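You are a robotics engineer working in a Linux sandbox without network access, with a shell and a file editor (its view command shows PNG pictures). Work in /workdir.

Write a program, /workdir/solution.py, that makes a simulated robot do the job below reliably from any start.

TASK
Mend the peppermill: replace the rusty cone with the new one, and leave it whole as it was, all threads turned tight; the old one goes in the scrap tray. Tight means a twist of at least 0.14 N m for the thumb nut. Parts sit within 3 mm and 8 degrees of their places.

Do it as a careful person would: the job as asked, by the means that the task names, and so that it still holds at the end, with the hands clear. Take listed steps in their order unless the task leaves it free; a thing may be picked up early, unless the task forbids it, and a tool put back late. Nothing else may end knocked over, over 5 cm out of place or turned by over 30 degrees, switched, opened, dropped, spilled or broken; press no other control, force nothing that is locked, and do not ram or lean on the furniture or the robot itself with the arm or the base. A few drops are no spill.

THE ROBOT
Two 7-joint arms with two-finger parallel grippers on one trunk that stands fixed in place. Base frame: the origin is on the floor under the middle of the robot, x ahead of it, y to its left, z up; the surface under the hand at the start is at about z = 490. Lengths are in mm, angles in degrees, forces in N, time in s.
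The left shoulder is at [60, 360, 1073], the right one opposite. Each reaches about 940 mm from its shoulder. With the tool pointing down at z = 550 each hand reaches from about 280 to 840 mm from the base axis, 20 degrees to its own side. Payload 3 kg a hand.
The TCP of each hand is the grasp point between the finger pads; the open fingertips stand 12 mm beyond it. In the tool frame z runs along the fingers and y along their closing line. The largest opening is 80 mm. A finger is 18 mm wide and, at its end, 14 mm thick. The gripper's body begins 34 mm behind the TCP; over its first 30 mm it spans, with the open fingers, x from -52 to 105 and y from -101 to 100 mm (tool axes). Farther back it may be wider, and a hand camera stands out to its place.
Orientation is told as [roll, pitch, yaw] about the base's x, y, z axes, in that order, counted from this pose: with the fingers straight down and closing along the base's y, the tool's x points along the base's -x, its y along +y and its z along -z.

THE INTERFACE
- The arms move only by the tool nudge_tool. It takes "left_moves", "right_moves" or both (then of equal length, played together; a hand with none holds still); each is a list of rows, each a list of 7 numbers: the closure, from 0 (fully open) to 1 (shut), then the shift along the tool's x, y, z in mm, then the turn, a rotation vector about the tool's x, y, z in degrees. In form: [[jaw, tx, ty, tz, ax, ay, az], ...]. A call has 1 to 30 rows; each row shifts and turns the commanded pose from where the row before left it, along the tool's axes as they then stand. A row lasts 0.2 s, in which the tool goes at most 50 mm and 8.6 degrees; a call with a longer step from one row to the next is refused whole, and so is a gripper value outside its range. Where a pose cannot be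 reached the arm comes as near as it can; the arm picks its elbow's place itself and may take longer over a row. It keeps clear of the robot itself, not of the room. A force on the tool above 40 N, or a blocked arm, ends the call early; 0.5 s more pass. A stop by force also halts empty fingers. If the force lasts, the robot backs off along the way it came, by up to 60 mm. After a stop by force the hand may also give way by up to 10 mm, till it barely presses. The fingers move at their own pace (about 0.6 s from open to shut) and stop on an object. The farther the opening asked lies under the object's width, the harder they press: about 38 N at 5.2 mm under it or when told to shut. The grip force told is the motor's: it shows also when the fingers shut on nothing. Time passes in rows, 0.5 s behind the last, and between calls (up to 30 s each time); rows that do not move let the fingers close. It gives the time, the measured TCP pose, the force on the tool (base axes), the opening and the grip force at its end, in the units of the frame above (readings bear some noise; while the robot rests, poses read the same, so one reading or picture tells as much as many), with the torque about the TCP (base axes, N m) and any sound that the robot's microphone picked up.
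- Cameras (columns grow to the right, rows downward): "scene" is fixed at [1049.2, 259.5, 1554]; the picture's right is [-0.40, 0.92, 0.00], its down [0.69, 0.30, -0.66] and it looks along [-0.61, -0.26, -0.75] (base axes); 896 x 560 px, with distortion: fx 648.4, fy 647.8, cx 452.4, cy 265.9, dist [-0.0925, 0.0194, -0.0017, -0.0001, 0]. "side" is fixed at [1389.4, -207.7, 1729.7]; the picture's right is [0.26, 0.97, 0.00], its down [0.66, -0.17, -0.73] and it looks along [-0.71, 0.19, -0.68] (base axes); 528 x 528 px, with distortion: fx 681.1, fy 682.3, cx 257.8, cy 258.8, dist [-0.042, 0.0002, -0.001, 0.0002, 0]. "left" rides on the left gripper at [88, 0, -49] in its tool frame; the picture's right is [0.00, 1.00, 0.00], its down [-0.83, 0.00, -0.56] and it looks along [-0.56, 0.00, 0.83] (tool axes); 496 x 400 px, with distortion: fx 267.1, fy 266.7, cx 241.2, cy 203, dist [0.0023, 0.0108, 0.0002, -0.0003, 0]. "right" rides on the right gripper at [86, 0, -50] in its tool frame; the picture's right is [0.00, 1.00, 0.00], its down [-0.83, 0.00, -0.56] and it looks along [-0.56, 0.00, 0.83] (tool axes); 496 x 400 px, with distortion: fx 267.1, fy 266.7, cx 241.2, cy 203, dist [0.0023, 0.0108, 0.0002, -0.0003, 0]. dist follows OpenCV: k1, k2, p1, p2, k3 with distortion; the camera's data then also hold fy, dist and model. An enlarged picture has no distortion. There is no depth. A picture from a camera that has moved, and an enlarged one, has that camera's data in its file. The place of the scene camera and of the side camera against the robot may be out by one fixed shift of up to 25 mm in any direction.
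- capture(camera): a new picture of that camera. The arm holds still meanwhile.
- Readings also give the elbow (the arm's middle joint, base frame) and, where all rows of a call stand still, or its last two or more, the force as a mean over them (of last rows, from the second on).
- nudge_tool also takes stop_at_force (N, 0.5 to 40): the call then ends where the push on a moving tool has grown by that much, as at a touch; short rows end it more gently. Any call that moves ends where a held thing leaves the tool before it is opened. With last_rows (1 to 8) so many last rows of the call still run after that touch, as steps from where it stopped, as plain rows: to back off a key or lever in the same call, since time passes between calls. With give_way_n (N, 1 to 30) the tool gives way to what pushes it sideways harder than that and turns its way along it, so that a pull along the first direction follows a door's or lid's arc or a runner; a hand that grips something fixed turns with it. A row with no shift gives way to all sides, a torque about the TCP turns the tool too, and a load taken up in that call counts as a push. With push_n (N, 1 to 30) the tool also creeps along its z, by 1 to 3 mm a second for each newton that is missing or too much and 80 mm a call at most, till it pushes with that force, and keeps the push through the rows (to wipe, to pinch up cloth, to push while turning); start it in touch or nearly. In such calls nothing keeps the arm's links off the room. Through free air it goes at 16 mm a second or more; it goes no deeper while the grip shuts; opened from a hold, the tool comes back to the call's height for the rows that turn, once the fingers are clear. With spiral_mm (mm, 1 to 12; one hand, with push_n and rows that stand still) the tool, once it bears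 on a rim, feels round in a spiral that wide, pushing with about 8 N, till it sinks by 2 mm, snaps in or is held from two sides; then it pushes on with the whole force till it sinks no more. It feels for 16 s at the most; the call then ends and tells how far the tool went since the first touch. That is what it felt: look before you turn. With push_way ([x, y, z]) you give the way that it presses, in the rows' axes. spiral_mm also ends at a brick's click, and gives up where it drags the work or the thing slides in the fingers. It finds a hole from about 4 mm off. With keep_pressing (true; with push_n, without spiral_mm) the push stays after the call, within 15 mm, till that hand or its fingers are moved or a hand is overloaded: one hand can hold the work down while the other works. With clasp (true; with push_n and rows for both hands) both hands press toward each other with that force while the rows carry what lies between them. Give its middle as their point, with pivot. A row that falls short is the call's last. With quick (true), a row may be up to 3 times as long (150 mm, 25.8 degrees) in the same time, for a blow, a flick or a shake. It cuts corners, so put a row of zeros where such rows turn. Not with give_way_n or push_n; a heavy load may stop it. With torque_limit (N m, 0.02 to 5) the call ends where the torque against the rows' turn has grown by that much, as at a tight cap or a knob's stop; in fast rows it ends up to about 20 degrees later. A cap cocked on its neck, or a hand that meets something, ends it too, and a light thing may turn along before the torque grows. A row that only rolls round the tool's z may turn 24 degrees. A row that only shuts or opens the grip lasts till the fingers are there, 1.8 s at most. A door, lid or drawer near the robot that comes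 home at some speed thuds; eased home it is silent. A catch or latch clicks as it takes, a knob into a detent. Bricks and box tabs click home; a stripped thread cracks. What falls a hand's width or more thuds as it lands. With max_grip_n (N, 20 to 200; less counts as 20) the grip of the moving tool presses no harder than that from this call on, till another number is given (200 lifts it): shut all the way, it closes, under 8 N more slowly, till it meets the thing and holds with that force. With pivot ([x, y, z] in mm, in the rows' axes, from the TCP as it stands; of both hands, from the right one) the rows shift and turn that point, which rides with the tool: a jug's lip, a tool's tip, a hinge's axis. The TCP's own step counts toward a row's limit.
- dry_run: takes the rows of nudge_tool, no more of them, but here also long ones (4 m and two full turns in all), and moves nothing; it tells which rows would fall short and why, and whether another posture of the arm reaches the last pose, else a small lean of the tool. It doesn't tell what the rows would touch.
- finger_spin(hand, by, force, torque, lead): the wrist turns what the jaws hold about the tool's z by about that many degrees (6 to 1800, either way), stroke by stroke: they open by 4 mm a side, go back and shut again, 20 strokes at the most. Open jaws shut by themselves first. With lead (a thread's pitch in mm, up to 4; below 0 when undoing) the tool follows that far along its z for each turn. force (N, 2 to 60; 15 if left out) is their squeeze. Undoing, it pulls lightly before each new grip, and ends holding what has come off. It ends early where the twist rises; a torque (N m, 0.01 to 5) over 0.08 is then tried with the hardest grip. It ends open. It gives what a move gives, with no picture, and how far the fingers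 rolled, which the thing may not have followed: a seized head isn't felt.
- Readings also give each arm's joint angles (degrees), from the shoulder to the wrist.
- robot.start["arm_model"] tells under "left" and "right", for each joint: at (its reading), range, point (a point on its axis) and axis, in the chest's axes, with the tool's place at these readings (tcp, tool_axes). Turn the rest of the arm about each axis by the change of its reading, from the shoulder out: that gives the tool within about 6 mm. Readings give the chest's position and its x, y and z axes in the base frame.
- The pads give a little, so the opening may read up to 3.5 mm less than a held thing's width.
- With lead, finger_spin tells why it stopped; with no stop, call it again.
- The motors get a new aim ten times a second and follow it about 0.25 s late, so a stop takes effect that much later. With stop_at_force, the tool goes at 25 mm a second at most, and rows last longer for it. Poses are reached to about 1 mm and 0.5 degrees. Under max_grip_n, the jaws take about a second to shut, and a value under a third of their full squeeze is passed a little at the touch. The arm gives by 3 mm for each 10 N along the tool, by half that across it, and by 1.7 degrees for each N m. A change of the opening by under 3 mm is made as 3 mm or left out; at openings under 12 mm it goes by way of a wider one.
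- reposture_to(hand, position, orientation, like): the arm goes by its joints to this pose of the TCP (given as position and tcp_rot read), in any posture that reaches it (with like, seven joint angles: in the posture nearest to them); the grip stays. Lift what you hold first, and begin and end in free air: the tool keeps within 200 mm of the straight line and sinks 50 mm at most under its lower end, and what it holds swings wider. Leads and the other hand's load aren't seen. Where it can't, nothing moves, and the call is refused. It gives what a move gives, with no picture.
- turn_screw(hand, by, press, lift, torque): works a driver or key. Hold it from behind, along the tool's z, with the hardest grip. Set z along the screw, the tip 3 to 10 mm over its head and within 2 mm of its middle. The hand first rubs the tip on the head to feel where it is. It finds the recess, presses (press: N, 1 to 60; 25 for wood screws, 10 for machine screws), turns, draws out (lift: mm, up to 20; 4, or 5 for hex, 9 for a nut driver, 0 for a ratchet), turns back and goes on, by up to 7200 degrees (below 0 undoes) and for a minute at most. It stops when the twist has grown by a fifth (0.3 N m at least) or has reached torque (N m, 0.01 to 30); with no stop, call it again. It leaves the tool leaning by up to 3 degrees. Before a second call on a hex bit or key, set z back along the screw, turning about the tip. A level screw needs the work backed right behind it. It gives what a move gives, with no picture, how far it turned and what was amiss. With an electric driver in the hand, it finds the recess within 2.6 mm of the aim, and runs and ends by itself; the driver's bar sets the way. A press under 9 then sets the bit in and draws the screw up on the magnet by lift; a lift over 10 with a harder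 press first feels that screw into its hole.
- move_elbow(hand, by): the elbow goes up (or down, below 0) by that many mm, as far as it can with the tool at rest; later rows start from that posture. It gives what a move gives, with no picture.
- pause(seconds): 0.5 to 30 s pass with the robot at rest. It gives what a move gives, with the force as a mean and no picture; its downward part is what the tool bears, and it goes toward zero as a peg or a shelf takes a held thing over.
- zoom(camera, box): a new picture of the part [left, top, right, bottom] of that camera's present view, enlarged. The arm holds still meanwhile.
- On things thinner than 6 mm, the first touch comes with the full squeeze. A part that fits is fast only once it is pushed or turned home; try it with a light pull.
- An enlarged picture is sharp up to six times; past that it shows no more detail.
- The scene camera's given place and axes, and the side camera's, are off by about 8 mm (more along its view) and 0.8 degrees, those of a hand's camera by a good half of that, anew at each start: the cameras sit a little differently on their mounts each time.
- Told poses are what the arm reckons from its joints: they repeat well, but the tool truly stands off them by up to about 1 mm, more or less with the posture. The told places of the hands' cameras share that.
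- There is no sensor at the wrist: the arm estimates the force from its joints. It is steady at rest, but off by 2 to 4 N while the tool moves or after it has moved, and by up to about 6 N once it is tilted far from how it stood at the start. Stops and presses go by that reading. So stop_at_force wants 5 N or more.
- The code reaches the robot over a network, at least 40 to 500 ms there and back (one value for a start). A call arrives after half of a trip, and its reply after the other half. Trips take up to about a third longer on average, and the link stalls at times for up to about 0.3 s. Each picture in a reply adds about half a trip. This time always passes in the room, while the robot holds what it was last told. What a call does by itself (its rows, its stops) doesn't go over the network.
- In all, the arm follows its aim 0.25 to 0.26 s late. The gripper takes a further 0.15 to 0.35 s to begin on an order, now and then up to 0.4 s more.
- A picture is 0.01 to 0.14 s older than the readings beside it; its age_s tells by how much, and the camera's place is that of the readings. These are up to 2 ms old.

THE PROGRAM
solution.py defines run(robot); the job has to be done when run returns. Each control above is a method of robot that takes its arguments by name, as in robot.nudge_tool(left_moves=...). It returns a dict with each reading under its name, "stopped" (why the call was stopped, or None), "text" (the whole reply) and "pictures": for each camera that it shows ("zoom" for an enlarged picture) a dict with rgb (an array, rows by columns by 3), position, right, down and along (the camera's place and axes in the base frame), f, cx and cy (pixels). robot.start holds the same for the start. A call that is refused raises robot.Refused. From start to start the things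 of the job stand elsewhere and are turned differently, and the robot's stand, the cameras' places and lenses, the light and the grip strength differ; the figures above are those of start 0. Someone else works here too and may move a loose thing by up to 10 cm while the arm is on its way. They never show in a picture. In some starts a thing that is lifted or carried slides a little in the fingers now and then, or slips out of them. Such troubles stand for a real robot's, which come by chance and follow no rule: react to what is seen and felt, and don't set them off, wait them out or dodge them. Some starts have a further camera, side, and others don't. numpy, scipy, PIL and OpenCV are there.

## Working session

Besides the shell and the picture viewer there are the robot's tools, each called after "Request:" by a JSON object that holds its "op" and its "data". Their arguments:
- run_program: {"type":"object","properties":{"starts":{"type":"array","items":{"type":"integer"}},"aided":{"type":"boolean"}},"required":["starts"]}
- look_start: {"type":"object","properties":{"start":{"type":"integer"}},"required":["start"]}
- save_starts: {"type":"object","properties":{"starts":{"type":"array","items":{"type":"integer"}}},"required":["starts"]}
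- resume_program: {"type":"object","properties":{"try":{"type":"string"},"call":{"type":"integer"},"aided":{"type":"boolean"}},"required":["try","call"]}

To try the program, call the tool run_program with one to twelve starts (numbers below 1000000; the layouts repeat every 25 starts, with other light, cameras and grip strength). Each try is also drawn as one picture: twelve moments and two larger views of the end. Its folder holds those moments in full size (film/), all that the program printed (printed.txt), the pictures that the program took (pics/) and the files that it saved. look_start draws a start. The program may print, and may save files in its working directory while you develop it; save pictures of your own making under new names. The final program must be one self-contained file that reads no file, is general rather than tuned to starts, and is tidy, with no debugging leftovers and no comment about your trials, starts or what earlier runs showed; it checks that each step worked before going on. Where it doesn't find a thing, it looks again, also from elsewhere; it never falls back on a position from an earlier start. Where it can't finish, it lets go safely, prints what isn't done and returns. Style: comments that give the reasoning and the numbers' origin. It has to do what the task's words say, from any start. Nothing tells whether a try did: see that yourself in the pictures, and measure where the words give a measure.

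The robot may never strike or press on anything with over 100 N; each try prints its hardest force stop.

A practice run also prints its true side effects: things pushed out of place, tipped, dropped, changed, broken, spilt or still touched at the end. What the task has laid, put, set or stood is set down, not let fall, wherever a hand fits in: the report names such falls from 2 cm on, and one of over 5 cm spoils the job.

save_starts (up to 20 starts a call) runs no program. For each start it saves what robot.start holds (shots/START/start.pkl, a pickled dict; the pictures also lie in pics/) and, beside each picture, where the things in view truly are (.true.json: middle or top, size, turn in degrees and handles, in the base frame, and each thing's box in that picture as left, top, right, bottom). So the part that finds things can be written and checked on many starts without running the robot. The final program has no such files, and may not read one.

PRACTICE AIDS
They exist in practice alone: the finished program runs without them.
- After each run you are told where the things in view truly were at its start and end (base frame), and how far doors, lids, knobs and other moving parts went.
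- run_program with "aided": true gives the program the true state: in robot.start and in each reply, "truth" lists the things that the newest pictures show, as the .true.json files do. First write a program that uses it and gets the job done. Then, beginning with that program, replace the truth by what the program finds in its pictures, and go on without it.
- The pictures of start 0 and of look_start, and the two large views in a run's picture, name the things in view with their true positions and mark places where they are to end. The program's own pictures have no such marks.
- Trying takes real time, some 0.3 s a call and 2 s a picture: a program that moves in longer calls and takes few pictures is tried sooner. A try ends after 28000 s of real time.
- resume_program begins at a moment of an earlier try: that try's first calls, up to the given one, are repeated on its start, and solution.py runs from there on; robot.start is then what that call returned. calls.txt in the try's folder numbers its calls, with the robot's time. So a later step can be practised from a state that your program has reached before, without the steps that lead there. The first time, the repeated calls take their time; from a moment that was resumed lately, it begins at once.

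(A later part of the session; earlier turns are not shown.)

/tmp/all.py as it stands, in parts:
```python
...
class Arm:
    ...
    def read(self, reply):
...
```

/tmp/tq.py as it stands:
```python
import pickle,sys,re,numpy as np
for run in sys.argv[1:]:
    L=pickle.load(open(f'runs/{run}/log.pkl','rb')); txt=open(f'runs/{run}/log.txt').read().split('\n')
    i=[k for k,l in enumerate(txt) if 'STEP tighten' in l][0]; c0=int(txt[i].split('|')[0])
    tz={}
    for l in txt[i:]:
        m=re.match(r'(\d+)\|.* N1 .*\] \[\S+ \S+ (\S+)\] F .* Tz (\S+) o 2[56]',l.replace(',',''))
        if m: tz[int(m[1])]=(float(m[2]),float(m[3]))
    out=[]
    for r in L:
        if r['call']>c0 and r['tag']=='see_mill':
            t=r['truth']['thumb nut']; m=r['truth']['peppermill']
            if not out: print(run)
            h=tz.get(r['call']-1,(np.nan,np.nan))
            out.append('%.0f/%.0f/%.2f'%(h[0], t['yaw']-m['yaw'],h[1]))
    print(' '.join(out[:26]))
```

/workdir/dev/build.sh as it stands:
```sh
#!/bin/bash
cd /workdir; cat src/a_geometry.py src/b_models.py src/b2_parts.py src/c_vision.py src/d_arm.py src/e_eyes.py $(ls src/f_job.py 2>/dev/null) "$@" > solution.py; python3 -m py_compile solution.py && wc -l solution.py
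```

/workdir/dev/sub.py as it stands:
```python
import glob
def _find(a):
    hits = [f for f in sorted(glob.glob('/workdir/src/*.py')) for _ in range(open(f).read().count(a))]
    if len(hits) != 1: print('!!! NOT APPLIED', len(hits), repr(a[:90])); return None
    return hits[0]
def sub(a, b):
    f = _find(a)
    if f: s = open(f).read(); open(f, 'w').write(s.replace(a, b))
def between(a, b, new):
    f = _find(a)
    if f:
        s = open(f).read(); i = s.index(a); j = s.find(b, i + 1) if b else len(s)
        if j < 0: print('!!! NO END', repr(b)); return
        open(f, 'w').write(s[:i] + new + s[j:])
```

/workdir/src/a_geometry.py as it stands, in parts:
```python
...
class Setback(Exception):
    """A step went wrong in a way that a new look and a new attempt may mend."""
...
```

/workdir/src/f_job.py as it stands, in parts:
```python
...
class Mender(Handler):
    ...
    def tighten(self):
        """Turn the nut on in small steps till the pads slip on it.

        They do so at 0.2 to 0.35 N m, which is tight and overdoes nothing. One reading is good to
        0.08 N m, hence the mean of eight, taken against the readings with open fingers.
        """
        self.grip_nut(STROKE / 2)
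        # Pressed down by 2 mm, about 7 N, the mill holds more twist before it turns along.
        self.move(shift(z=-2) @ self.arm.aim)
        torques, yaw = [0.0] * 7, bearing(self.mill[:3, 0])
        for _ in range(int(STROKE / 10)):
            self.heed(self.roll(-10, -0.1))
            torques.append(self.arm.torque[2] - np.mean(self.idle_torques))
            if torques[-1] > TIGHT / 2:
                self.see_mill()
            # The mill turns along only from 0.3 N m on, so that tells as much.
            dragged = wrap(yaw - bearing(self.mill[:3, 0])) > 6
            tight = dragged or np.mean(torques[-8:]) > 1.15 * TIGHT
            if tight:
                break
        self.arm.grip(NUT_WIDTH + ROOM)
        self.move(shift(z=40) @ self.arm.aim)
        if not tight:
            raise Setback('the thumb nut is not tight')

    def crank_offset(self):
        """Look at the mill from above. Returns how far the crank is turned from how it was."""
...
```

Request:
{"op": "run_program", "data": {"starts": [1010,1011,1012,1013,1014,1015,1016,1017,1018,1019,1020,1021]}}

```text
start 1010: the program ran to its end; ended at 630 s after 337 calls; force stops 0; side effects: none; picture: runs/050_start1010/film.png
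truly, at the start (base frame, mm): peppermill middle [731.0, 79.0, 866.0], turned -92.0 degrees; new cone middle [740.0, 366.0, 782.0], turned 141.0 degrees; mill bridge middle [736.0, 79.0, 908.0], turned -92.0 degrees; setting wheel middle [736.0, 79.0, 921.0], turned -92.0 degrees; mill crank middle [734.0, 38.0, 946.0], turned -92.0 degrees; thumb nut middle [736.0, 79.0, 951.0], turned -92.0 degrees; rusty cone middle [736.0, 79.0, 894.0], turned -92.0 degrees; scrap tray top [678.0, -46.0, 788.0], turned -92.0 degrees; green work board middle [759.0, 109.0, 777.0], turned -92.0 degrees; scrap tray middle [678.0, -46.0, 795.0], turned -92.0 degrees
truly, at the end (base frame, mm): peppermill middle [732.0, 78.0, 866.0], turned -92.0 degrees; new cone middle [736.0, 78.0, 894.0], turned -111.0 degrees; mill bridge middle [737.0, 79.0, 908.0], turned -92.0 degrees; setting wheel middle [736.0, 78.0, 921.0], turned -94.0 degrees; mill crank middle [733.0, 38.0, 945.0], turned -95.0 degrees; thumb nut middle [736.0, 78.0, 951.0], turned -114.0 degrees; rusty cone middle [678.0, -46.0, 810.0], turned -72.0 degrees; scrap tray top [678.0, -46.0, 788.0], turned -92.0 degrees; green work board middle [759.0, 109.0, 777.0], turned -92.0 degrees
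The mill is mended.

start 1011: the program ran to its end; ended at 739 s after 355 calls; force stops 0; side effects: none; picture: runs/050_start1011/film.png
truly, at the start (base frame, mm): peppermill middle [750.0, 95.0, 866.0], turned -102.0 degrees; new cone middle [668.0, 279.0, 806.0], turned 152.0 degrees; mill bridge middle [754.0, 94.0, 908.0], turned -102.0 degrees; setting wheel middle [754.0, 94.0, 921.0], turned -102.0 degrees; mill crank middle [746.0, 55.0, 946.0], turned -102.0 degrees; thumb nut middle [754.0, 94.0, 951.0], turned -102.0 degrees; rusty cone middle [754.0, 94.0, 894.0], turned -102.0 degrees; scrap tray top [633.0, -89.0, 788.0], turned -90.0 degrees; scrap tray middle [633.0, -89.0, 795.0], turned -90.0 degrees; green work board middle [709.0, 69.0, 777.0], turned -90.0 degrees
truly, at the end (base frame, mm): peppermill middle [750.0, 95.0, 866.0], turned -102.0 degrees; new cone middle [754.0, 94.0, 894.0], turned 151.0 degrees; mill bridge middle [753.0, 93.0, 908.0], turned -102.0 degrees; setting wheel middle [754.0, 94.0, 921.0], turned -102.0 degrees; mill crank middle [744.0, 55.0, 945.0], turned -104.0 degrees; thumb nut middle [754.0, 94.0, 951.0], turned -117.0 degrees; rusty cone middle [633.0, -89.0, 810.0], turned -102.0 degrees; scrap tray top [633.0, -89.0, 788.0], turned -90.0 degrees; green work board middle [709.0, 69.0, 777.0], turned -90.0 degrees
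The mill is mended.

start 1012: the program ran to its end; ended at 668 s after 369 calls; force stops 0; side effects: none; picture: runs/050_start1012/film.png
truly, at the start (base frame, mm): peppermill middle [736.0, 92.0, 866.0], turned -109.0 degrees; new cone middle [708.0, 248.0, 806.0], turned 1.0 degrees; mill bridge middle [741.0, 91.0, 908.0], turned -109.0 degrees; setting wheel middle [741.0, 91.0, 921.0], turned -109.0 degrees; mill crank middle [727.0, 53.0, 946.0], turned -109.0 degrees; thumb nut middle [741.0, 91.0, 951.0], turned -109.0 degrees; rusty cone middle [741.0, 91.0, 894.0], turned -109.0 degrees; scrap tray top [623.0, -66.0, 788.0], turned -93.0 degrees; scrap tray middle [623.0, -66.0, 795.0], turned -93.0 degrees
truly, at the end (base frame, mm): peppermill middle [735.0, 93.0, 866.0], turned -109.0 degrees; new cone middle [740.0, 91.0, 894.0], turned 3.0 degrees; mill bridge middle [740.0, 90.0, 908.0], turned -109.0 degrees; setting wheel middle [740.0, 91.0, 921.0], turned -111.0 degrees; mill crank middle [725.0, 54.0, 945.0], turned -112.0 degrees; thumb nut middle [740.0, 91.0, 951.0], turned -116.0 degrees; rusty cone middle [622.0, -65.0, 810.0], turned -109.0 degrees; scrap tray top [623.0, -66.0, 788.0], turned -93.0 degrees
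Trying again: the new cone slipped out of the fingers.
The mill is mended.

start 1013: the program ran to its end; ended at 652 s after 371 calls; force stops 0; side effects: none; picture: runs/050_start1013/film.png
truly, at the start (base frame, mm): peppermill middle [700.0, -31.0, 866.0], turned -99.0 degrees; new cone middle [729.0, 149.0, 806.0], turned -131.0 degrees; mill bridge middle [704.0, -32.0, 908.0], turned -99.0 degrees; setting wheel middle [704.0, -32.0, 921.0], turned -99.0 degrees; mill crank middle [698.0, -72.0, 945.0], turned -99.0 degrees; thumb nut middle [704.0, -32.0, 951.0], turned -99.0 degrees; rusty cone middle [704.0, -32.0, 894.0], turned -99.0 degrees; scrap tray top [692.0, -188.0, 788.0], turned -86.0 degrees; scrap tray middle [692.0, -188.0, 795.0], turned -86.0 degrees
truly, at the end (base frame, mm): peppermill middle [701.0, -31.0, 866.0], turned -102.0 degrees; new cone middle [706.0, -33.0, 894.0], turned -141.0 degrees; mill bridge middle [706.0, -32.0, 908.0], turned -102.0 degrees; setting wheel middle [705.0, -32.0, 921.0], turned -103.0 degrees; mill crank middle [697.0, -72.0, 945.0], turned -102.0 degrees; thumb nut middle [706.0, -32.0, 951.0], turned -131.0 degrees; rusty cone middle [666.0, -189.0, 810.0], turned -139.0 degrees; scrap tray top [692.0, -188.0, 788.0], turned -86.0 degrees
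Trying again: the new cone slipped out of the fingers.
The mill is mended.

start 1014: the program ran to its end; ended at 914 s after 400 calls; force stops 0; side effects: none; picture: runs/050_start1014/film.png
truly, at the start (base frame, mm): peppermill middle [688.0, -26.0, 866.0], turned -77.0 degrees; new cone middle [728.0, 105.0, 806.0], turned -108.0 degrees; mill bridge middle [693.0, -25.0, 908.0], turned -77.0 degrees; setting wheel middle [693.0, -25.0, 921.0], turned -77.0 degrees; mill crank middle [702.0, -64.0, 946.0], turned -77.0 degrees; thumb nut middle [693.0, -25.0, 951.0], turned -77.0 degrees; rusty cone middle [692.0, -25.0, 894.0], turned -77.0 degrees; scrap tray top [676.0, -188.0, 788.0], turned -85.0 degrees; scrap tray middle [676.0, -188.0, 795.0], turned -85.0 degrees
truly, at the end (base frame, mm): peppermill middle [687.0, -27.0, 866.0], turned -77.0 degrees; new cone middle [692.0, -25.0, 894.0], turned -108.0 degrees; mill bridge middle [692.0, -25.0, 908.0], turned -76.0 degrees; setting wheel middle [692.0, -26.0, 921.0], turned -79.0 degrees; mill crank middle [701.0, -65.0, 945.0], turned -78.0 degrees; thumb nut middle [692.0, -26.0, 951.0], turned -66.0 degrees; rusty cone middle [650.0, -176.0, 810.0], turned -97.0 degrees; scrap tray top [676.0, -188.0, 788.0], turned -85.0 degrees
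truly, parts that move: white mailer right front ear turns from 90 (shut) to 0 (open) degrees: -0 at the start, -0 to -0 on the way, -0 at the end
Trying again: the bridge slipped out of the fingers.
Trying again: the bridge slipped out of the fingers.
The mill is mended.

start 1015: the program ran to its end; ended at 568 s after 323 calls; force stops 0; side effects: none; picture: runs/050_start1015/film.png
truly, at the start (base frame, mm): peppermill middle [763.0, 18.0, 866.0], turned -96.0 degrees; new cone middle [775.0, 235.0, 806.0], turned 145.0 degrees; mill bridge middle [767.0, 18.0, 908.0], turned -96.0 degrees; setting wheel middle [767.0, 18.0, 921.0], turned -96.0 degrees; mill crank middle [763.0, -22.0, 945.0], turned -96.0 degrees; thumb nut middle [767.0, 18.0, 951.0], turned -96.0 degrees; rusty cone middle [767.0, 18.0, 894.0], turned -96.0 degrees; scrap tray top [730.0, -113.0, 788.0], turned -91.0 degrees; scrap tray middle [730.0, -113.0, 795.0], turned -91.0 degrees
truly, at the end (base frame, mm): peppermill middle [762.0, 19.0, 866.0], turned -96.0 degrees; new cone middle [767.0, 18.0, 894.0], turned 143.0 degrees; mill bridge middle [767.0, 19.0, 908.0], turned -96.0 degrees; setting wheel middle [767.0, 18.0, 921.0], turned -98.0 degrees; mill crank middle [760.0, -21.0, 945.0], turned -100.0 degrees; thumb nut middle [766.0, 18.0, 951.0], turned -132.0 degrees; rusty cone middle [705.0, -97.0, 810.0], turned -36.0 degrees; scrap tray top [730.0, -113.0, 788.0], turned -91.0 degrees
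The mill is mended.

start 1016: the program ran to its end; ended at 692 s after 352 calls; force stops 0; side effects: none; picture: runs/050_start1016/film.png
truly, at the start (base frame, mm): peppermill middle [652.0, 98.0, 866.0], turned -69.0 degrees; new cone middle [701.0, 288.0, 806.0], turned -97.0 degrees; mill bridge middle [656.0, 100.0, 908.0], turned -69.0 degrees; setting wheel middle [656.0, 100.0, 921.0], turned -69.0 degrees; mill crank middle [670.0, 62.0, 946.0], turned -69.0 degrees; thumb nut middle [656.0, 100.0, 951.0], turned -69.0 degrees; rusty cone middle [656.0, 100.0, 894.0], turned -69.0 degrees; scrap tray top [625.0, -78.0, 788.0], turned -90.0 degrees; green work board middle [700.0, 80.0, 777.0], turned -90.0 degrees; scrap tray middle [625.0, -78.0, 795.0], turned -90.0 degrees
truly, at the end (base frame, mm): peppermill middle [651.0, 98.0, 866.0], turned -69.0 degrees; new cone middle [655.0, 99.0, 894.0], turned -99.0 degrees; mill bridge middle [656.0, 99.0, 908.0], turned -69.0 degrees; setting wheel middle [655.0, 99.0, 921.0], turned -77.0 degrees; mill crank middle [669.0, 61.0, 945.0], turned -71.0 degrees; thumb nut middle [655.0, 99.0, 951.0], turned -89.0 degrees; rusty cone middle [625.0, -79.0, 810.0], turned -69.0 degrees; scrap tray top [625.0, -78.0, 788.0], turned -90.0 degrees; green work board middle [700.0, 80.0, 777.0], turned -90.0 degrees
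The mill is mended.

start 1017: the program ran to its end; ended at 668 s after 359 calls; force stops 0; side effects: none; picture: runs/050_start1017/film.png
truly, at the start (base frame, mm): peppermill middle [678.0, 96.0, 866.0], turned -93.0 degrees; new cone middle [694.0, 280.0, 806.0], turned 80.0 degrees; mill bridge middle [682.0, 96.0, 908.0], turned -93.0 degrees; setting wheel middle [682.0, 96.0, 921.0], turned -93.0 degrees; mill crank middle [680.0, 56.0, 946.0], turned -93.0 degrees; thumb nut middle [682.0, 96.0, 951.0], turned -93.0 degrees; rusty cone middle [682.0, 96.0, 894.0], turned -93.0 degrees; scrap tray top [625.0, -55.0, 788.0], turned -88.0 degrees; scrap tray middle [625.0, -55.0, 795.0], turned -88.0 degrees; green work board middle [693.0, 106.0, 777.0], turned -88.0 degrees
truly, at the end (base frame, mm): peppermill middle [678.0, 96.0, 866.0], turned -94.0 degrees; new cone middle [682.0, 96.0, 894.0], turned 80.0 degrees; mill bridge middle [683.0, 97.0, 908.0], turned -94.0 degrees; setting wheel middle [682.0, 96.0, 921.0], turned -95.0 degrees; mill crank middle [679.0, 55.0, 945.0], turned -95.0 degrees; thumb nut middle [682.0, 96.0, 951.0], turned -112.0 degrees; rusty cone middle [625.0, -56.0, 810.0], turned -73.0 degrees; scrap tray top [625.0, -55.0, 788.0], turned -88.0 degrees; green work board middle [693.0, 106.0, 777.0], turned -88.0 degrees
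The mill is mended.

start 1018: the program ran to its end; ended at 607 s after 316 calls; force stops 0; side effects: none; picture: runs/050_start1018/film.png
truly, at the start (base frame, mm): peppermill middle [738.0, 91.0, 866.0], turned -111.0 degrees; new cone middle [723.0, 258.0, 806.0], turned 45.0 degrees; mill bridge middle [743.0, 90.0, 908.0], turned -111.0 degrees; setting wheel middle [743.0, 90.0, 921.0], turned -111.0 degrees; mill crank middle [728.0, 52.0, 946.0], turned -111.0 degrees; thumb nut middle [743.0, 90.0, 951.0], turned -111.0 degrees; rusty cone middle [743.0, 90.0, 894.0], turned -111.0 degrees; scrap tray top [681.0, -86.0, 788.0], turned -91.0 degrees; scrap tray middle [681.0, -86.0, 795.0], turned -91.0 degrees
truly, at the end (base frame, mm): peppermill middle [738.0, 91.0, 866.0], turned -111.0 degrees; new cone middle [743.0, 90.0, 894.0], turned 44.0 degrees; mill bridge middle [743.0, 90.0, 908.0], turned -111.0 degrees; setting wheel middle [743.0, 90.0, 921.0], turned -113.0 degrees; mill crank middle [726.0, 53.0, 945.0], turned -114.0 degrees; thumb nut middle [742.0, 90.0, 951.0], turned -118.0 degrees; rusty cone middle [682.0, -86.0, 810.0], turned -112.0 degrees; scrap tray top [681.0, -86.0, 788.0], turned -91.0 degrees
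truly, parts that move: white mailer left front ear turns from 90 (shut) to 0 (open) degrees: -0 at the start, -0 to -0 on the way, -0 at the end
The mill is mended.

start 1019: the program ran to its end; ended at 677 s after 385 calls; force stops 0; side effects: none; picture: runs/050_start1019/film.png
truly, at the start (base frame, mm): peppermill middle [715.0, 42.0, 866.0], turned -79.0 degrees; new cone middle [719.0, 216.0, 806.0], turned -85.0 degrees; mill bridge middle [720.0, 43.0, 908.0], turned -79.0 degrees; setting wheel middle [720.0, 43.0, 921.0], turned -79.0 degrees; mill crank middle [727.0, 4.0, 946.0], turned -79.0 degrees; thumb nut middle [720.0, 43.0, 951.0], turned -79.0 degrees; rusty cone middle [720.0, 43.0, 894.0], turned -79.0 degrees; scrap tray top [700.0, -122.0, 788.0], turned -80.0 degrees; scrap tray middle [700.0, -122.0, 795.0], turned -80.0 degrees; green work board middle [747.0, 47.0, 777.0], turned -80.0 degrees
truly, at the end (base frame, mm): peppermill middle [714.0, 43.0, 866.0], turned -79.0 degrees; new cone middle [719.0, 44.0, 894.0], turned -86.0 degrees; mill bridge middle [719.0, 45.0, 908.0], turned -79.0 degrees; setting wheel middle [719.0, 44.0, 921.0], turned -79.0 degrees; mill crank middle [725.0, 4.0, 945.0], turned -82.0 degrees; thumb nut middle [719.0, 44.0, 951.0], turned -77.0 degrees; rusty cone middle [676.0, -126.0, 810.0], turned -79.0 degrees; scrap tray top [700.0, -122.0, 788.0], turned -80.0 degrees; green work board middle [747.0, 47.0, 777.0], turned -80.0 degrees
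Trying again: the bridge did not go down to its seat.
The mill is mended.

start 1020: the program ran to its end; ended at 619 s after 328 calls; force stops 0; side effects: none; picture: runs/050_start1020/film.png
truly, at the start (base frame, mm): peppermill middle [708.0, 14.0, 866.0], turned -93.0 degrees; new cone middle [737.0, 152.0, 806.0], turned 88.0 degrees; mill bridge middle [712.0, 13.0, 908.0], turned -93.0 degrees; setting wheel middle [712.0, 13.0, 921.0], turned -93.0 degrees; mill crank middle [710.0, -27.0, 946.0], turned -93.0 degrees; thumb nut middle [712.0, 13.0, 951.0], turned -93.0 degrees; rusty cone middle [712.0, 14.0, 894.0], turned -93.0 degrees; scrap tray top [675.0, -178.0, 788.0], turned -90.0 degrees; scrap tray middle [675.0, -178.0, 795.0], turned -90.0 degrees
truly, at the end (base frame, mm): peppermill middle [707.0, 14.0, 866.0], turned -97.0 degrees; new cone middle [712.0, 14.0, 894.0], turned 83.0 degrees; mill bridge middle [712.0, 14.0, 908.0], turned -97.0 degrees; setting wheel middle [712.0, 13.0, 921.0], turned -102.0 degrees; mill crank middle [704.0, -26.0, 945.0], turned -102.0 degrees; thumb nut middle [712.0, 13.0, 951.0], turned -110.0 degrees; rusty cone middle [649.0, -180.0, 810.0], turned -28.0 degrees; scrap tray top [675.0, -178.0, 788.0], turned -90.0 degrees
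truly, parts that move: white mailer front wall turns from 90 (shut) to 0 (open) degrees: 0 at the start, 0 to 0 on the way, 0 at the end
Trying again: the rusty cone slipped out of the fingers.
Trying again: the rusty cone slipped out of the fingers.
The mill is mended.

start 1021: the program ran to its end; ended at 556 s after 318 calls; force stops 0; side effects: none; picture: runs/050_start1021/film.png
truly, at the start (base frame, mm): peppermill middle [717.0, 37.0, 866.0], turned -78.0 degrees; new cone middle [724.0, 183.0, 806.0], turned -92.0 degrees; mill bridge middle [721.0, 38.0, 908.0], turned -78.0 degrees; setting wheel middle [721.0, 38.0, 921.0], turned -78.0 degrees; mill crank middle [730.0, -1.0, 946.0], turned -78.0 degrees; thumb nut middle [721.0, 38.0, 951.0], turned -78.0 degrees; rusty cone middle [721.0, 38.0, 894.0], turned -78.0 degrees; scrap tray top [678.0, -123.0, 788.0], turned -92.0 degrees; scrap tray middle [678.0, -123.0, 795.0], turned -92.0 degrees
truly, at the end (base frame, mm): peppermill middle [716.0, 37.0, 866.0], turned -78.0 degrees; new cone middle [721.0, 38.0, 894.0], turned -92.0 degrees; mill bridge middle [720.0, 38.0, 908.0], turned -78.0 degrees; setting wheel middle [721.0, 38.0, 921.0], turned -80.0 degrees; mill crank middle [727.0, -2.0, 945.0], turned -81.0 degrees; thumb nut middle [721.0, 38.0, 951.0], turned -107.0 degrees; rusty cone middle [678.0, -123.0, 810.0], turned -78.0 degrees; scrap tray top [678.0, -123.0, 788.0], turned -92.0 degrees
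truly, parts that move: white mailer front wall turns from 90 (shut) to 0 (open) degrees: 0 at the start, 0 to 0 on the way, 0 at the end; white mailer right front ear turns from 90 (shut) to 0 (open) degrees: -0 at the start, -0 to -0 on the way, -0 at the end
The mill is mended.
```

```bash
cd /workdir && cp solution.py dev/fallback_050.py && ls runs/050_start1014 && tail -30 runs/050_start1014/calls.txt | cut -c1-260; cat dev/tq.py; cat dev/debug.py | head -120
```

```text
calls.txt
film
film.png
pics
printed.txt
solution.py
371 864.3 s nudge_tool
372 866.2 s nudge_tool
373 869.6 s nudge_tool
374 870.0 s zoom
375 870.7 s zoom
376 873.8 s nudge_tool
377 878.7 s nudge_tool
378 879.1 s zoom
379 881.2 s nudge_tool
380 883.5 s nudge_tool
381 884.6 s nudge_tool
382 885.0 s zoom
383 887.2 s nudge_tool
384 888.7 s nudge_tool
385 890.4 s nudge_tool
386 891.6 s nudge_tool
387 892.0 s zoom
388 893.6 s nudge_tool
389 894.0 s zoom
390 895.4 s nudge_tool
391 895.8 s zoom
392 897.3 s nudge_tool
393 897.6 s zoom
394 899.5 s nudge_tool
395 901.2 s nudge_tool
396 905.1 s nudge_tool
397 905.5 s zoom
398 906.3 s zoom
399 909.2 s nudge_tool
400 913.5 s nudge_tool
import sys,glob,re,numpy as np
for f in sorted(glob.glob('/workdir/runs/%s/log.txt'%sys.argv[1])):
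    L=open(f).read().split('\n'); print('==',f.split('/')[3])
    mz=0; rises=[]; i0=next((i for i,l in enumerate(L) if 'STEP fasten' in l),None)
    if i0 is None: continue
    out=[]; cur=None; idle=[]
    for i,l in enumerate(L):
        m=re.search(r'see_mill MILL \S+ \[(\S+) (\S+) (\S+) y(\S+)',l)
        if m: mz=float(m[3]); my=float(m[4])
        m=re.search(r'see_on_spindle NUT (\S+) \[\S+ \S+ (\S+)',l)
        if m:
            rises.append('%.1f'%(float(m[2])-mz-156))
            for k in (-2,1):
                t=re.search(r'Tz (\S+)',L[i+k]) or re.search(r'Tz (\S+)',L[i+k-1])
                if t: idle.append(float(t[1]))
        if i==i0: rises.append('|')
        if 'STEP tighten' in l: cur=[]; out.append(cur); rises.append('T')
        elif 'STEP' in l: cur=None
        if 'STEP set_crank' in l: rises.append('C')
        t=re.search(r' N1 .*Tz (\S+) o (\S+)',l)
        if cur is not None and t and float(t[2])<30: cur.append(float(t[1]))
    print('rise',' '.join(rises),' idle %.2f'%np.mean(idle))
    for c in out: print('  ',' '.join('%d'%round(100*(x-np.mean(idle))) for x in c))


# =========================================================================== dev logging
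import pickle, time as _time
np.set_printoptions(suppress=True, precision=2, linewidth=200)
import resource
T0 = _time.time(); PK = open('log.pkl', 'wb'); STATE = dict(t=0.0, calls=0, truth={})
NAMES = {id(MILL): 'MILL', id(TRAY): 'TRAY', id(CONE): 'CONE', id(BRIDGE): 'BRIDGE', id(WHEEL): 'WHEEL', id(CRANK): 'CRANK', id(NUT): 'NUT', id(BOARD): 'BOARD'}
def _p(p): return '[%.2f %.2f %.2f y%.1f t%.1f]' % (*p[:3, 3], bearing(p[:3, 0]), tilt(p))
OUT = open('log.txt', 'w')
def say(*a): print('%d|%.0f' % (STATE['calls'], STATE['t']), *a, file=OUT, flush=True)
class Spy:
    def __init__(s, robot): s.r = robot; s.start = robot.start; s.Refused = robot.Refused
    def __getattr__(s, k):
        f = getattr(s.r, k)
        def call(**kw):
            if _time.time() - T0 > STATE.get('limit', 2400): raise RuntimeError('watchdog')
            r = f(**kw); STATE['calls'] += 1; STATE['t'] = r.get('time_s', STATE['t']); STATE['reply'] = r
            for o in r.get('truth') or []:
                if isinstance(o, dict) and 'centre' in o: STATE['truth'][o['name']] = o
            if k == 'nudge_tool':
                extra = [l for l in r['text'].split('\n') if not l.startswith(('left_', 'right_', 'chest', 'time_s', 'left joints', 'right joints', 'stops so far'))]; extra = [l.replace('the force on the tool changed by as much as was asked; the commanded pose now lies on the row\'s line, as far along as the tool got', 'TOUCH') for l in extra]
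                rows = kw.get('left_moves') or kw.get('right_moves')
                h = 'left' if 'left_moves' in kw else 'right'
                say((' N%d' if h == 'left' else ' R%d') % len(rows), {a: b for a, b in kw.items() if not a.endswith('moves')} or '', r[h + '_position'], r[h + '_tcp_rot'], 'F', r[h + '_wrist_force'], 'Tz', r[h + '_wrist_torque'][2], 'o', r[h + '_opening'], r[h + '_gripper_force'], 'J', [round(a) for a in r[h + '_joint angles']], extra or '')
            return r
        return call
_vinit = View.__init__
def _vi(s, picture, error=np.eye(4)):
    _vinit(s, picture, error); s.picture, s.error, s.call = picture, error, STATE['calls']
View.__init__ = _vi
def record(tag, view, shape, pose, share, **kw):
    pic = None
    if STATE.get('lastview') != view.call: pic = dict(view.picture); pic['rgb'] = cv2.imencode('.png', pic['rgb'])[1]
    STATE['lastview'] = view.call
    b = STATE.get('bench')
    pickle.dump(dict(tag=tag, call=view.call, pic=pic, error=view.error, shape=NAMES.get(id(shape), 'PADS'), pose=pose, share=share,
                    screens=[(NAMES.get(id(s), 'FINGERS'), p) for s, p in view.screens], tool=b.arm.pose.copy(), opening=b.arm.opening, truth=dict(STATE['truth']), mill=b.mill, board=b.board, **kw), PK); PK.flush()
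_locate = locate
def locate(view, shape, poses, *a, **kw):
    import sys
    t = _time.time(); share, pose = _locate(view, shape, poses, *a, **kw); who = sys._getframe(1).f_code.co_name
    say('SEE', who, NAMES.get(id(shape), 'PADS'), '%.2f' % share, _p(pose), '%.1fs' % (_time.time() - t)); record(who, view, shape, pose, share)
    return share, pose
_binit = Bench.__init__
def _bi(s, robot): _binit(s, robot); STATE['bench'] = s
Bench.__init__ = _bi
_sinit = Setback.__init__
def _si(s, *a): _sinit(s, *a); say('SETBACK', *a)
Setback.__init__ = _si
_amove = Arm.move
def _am(s, *g):
    r = _amove(s, *g); d = inv(g[-1]) @ s.pose
    if np.linalg.norm(d[:3, 3]) > 0.7 or tilt(d) > 0.4: say('RESID', d[:3, 3], round(tilt(d), 2))
    return r
Arm.move = _am
def wrapped(fn):
    def run(robot):
        import traceback
        try: fn(Spy(robot))
        except Exception: say(traceback.format_exc()); print('EXC', traceback.format_exc().strip().split('\n')[-1][-200:])
        finally: say('END rss', resource.getrusage(0).ru_maxrss // 1024, 'cpu %.0f' % _time.process_time(), 'real %.0f' % (_time.time() - T0))
    return run
_see_hold = Bench.see_hold
def _sh(s):
    h = s.hold.copy(); _see_hold(s); f = lambda h: np.r_[apply(h, [0, 0, s.held.grip]), Rotation.from_matrix((h @ DOWN)[:3, :3]).as_euler('zyx', degrees=True)]
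    say('HOLD', s.held.name, f(h), '->', f(s.hold))
Bench.see_hold = _sh
_refine = refine
def refine(view, shape, pose, *a, **kw):
    import sys
    share, p = _refine(view, shape, pose, *a, **kw); who = sys._getframe(1).f_code.co_name
    if who == 'see_hold': say('SEE tight', NAMES.get(id(shape)), '%.2f' % share, _p(p)); record('tight', view, shape, p, share)
    return share, p
_insist = Handler.insist
def _in(s, step, *a):
    say('STEP', step.__name__, *[getattr(x, 'name', x) for x in a]); return _insist(s, step, *a)
Handler.insist = _in
_lower = Handler.lower
def _lo(s, *a, **k):
    r = _lower(s, *a, **k); say('CONTACT %.2f' % r); return r
Handler.lower = _lo
_cal = Bench.calibrate
def _ca(b):
    _cal(b); say('CAL', b.error[:3, 3], Rotation.from_matrix(b.error[:3, :3]).as_rotvec(degrees=True), _p(b.mill))
Bench.calibrate = _ca
```

View /workdir/runs/050_start1014/film.png

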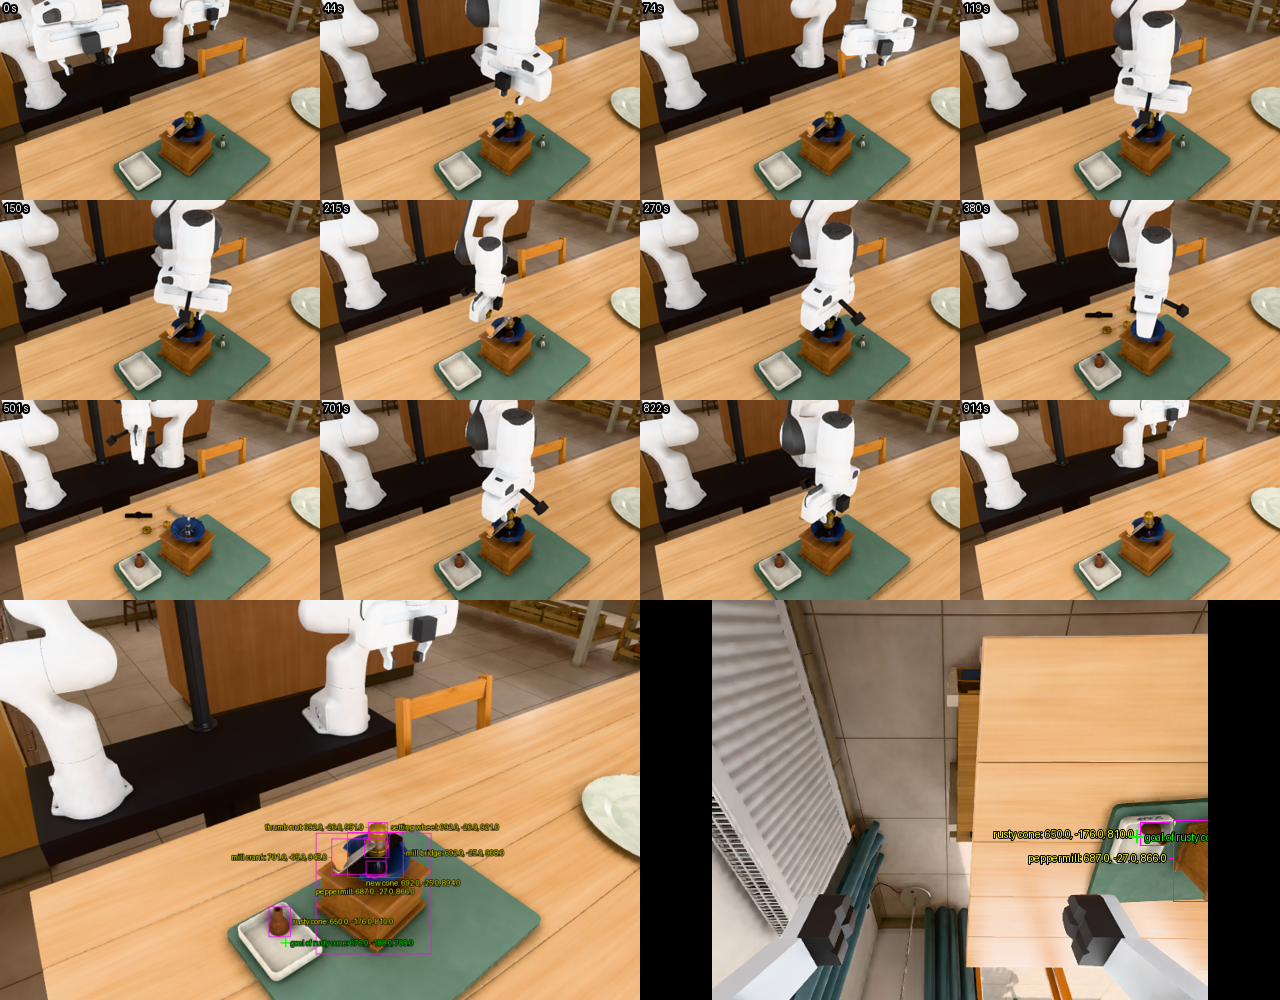

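```bash
cd /workdir && cat > /tmp/ed.py <<'E'
exec(open('/workdir/dev/sub.py').read())
sub('''        if not tight:
            raise Setback('the thumb nut is not tight')
''', '''        if not tight:
            raise Setback('the thumb nut is not tight')
        print(f'The thumb nut bore a twist of {np.mean(torques[-4:]):.2f} N m.')
''')
E
python3 /tmp/ed.py; dev/build.sh
```

```text
2035 solution.py
```

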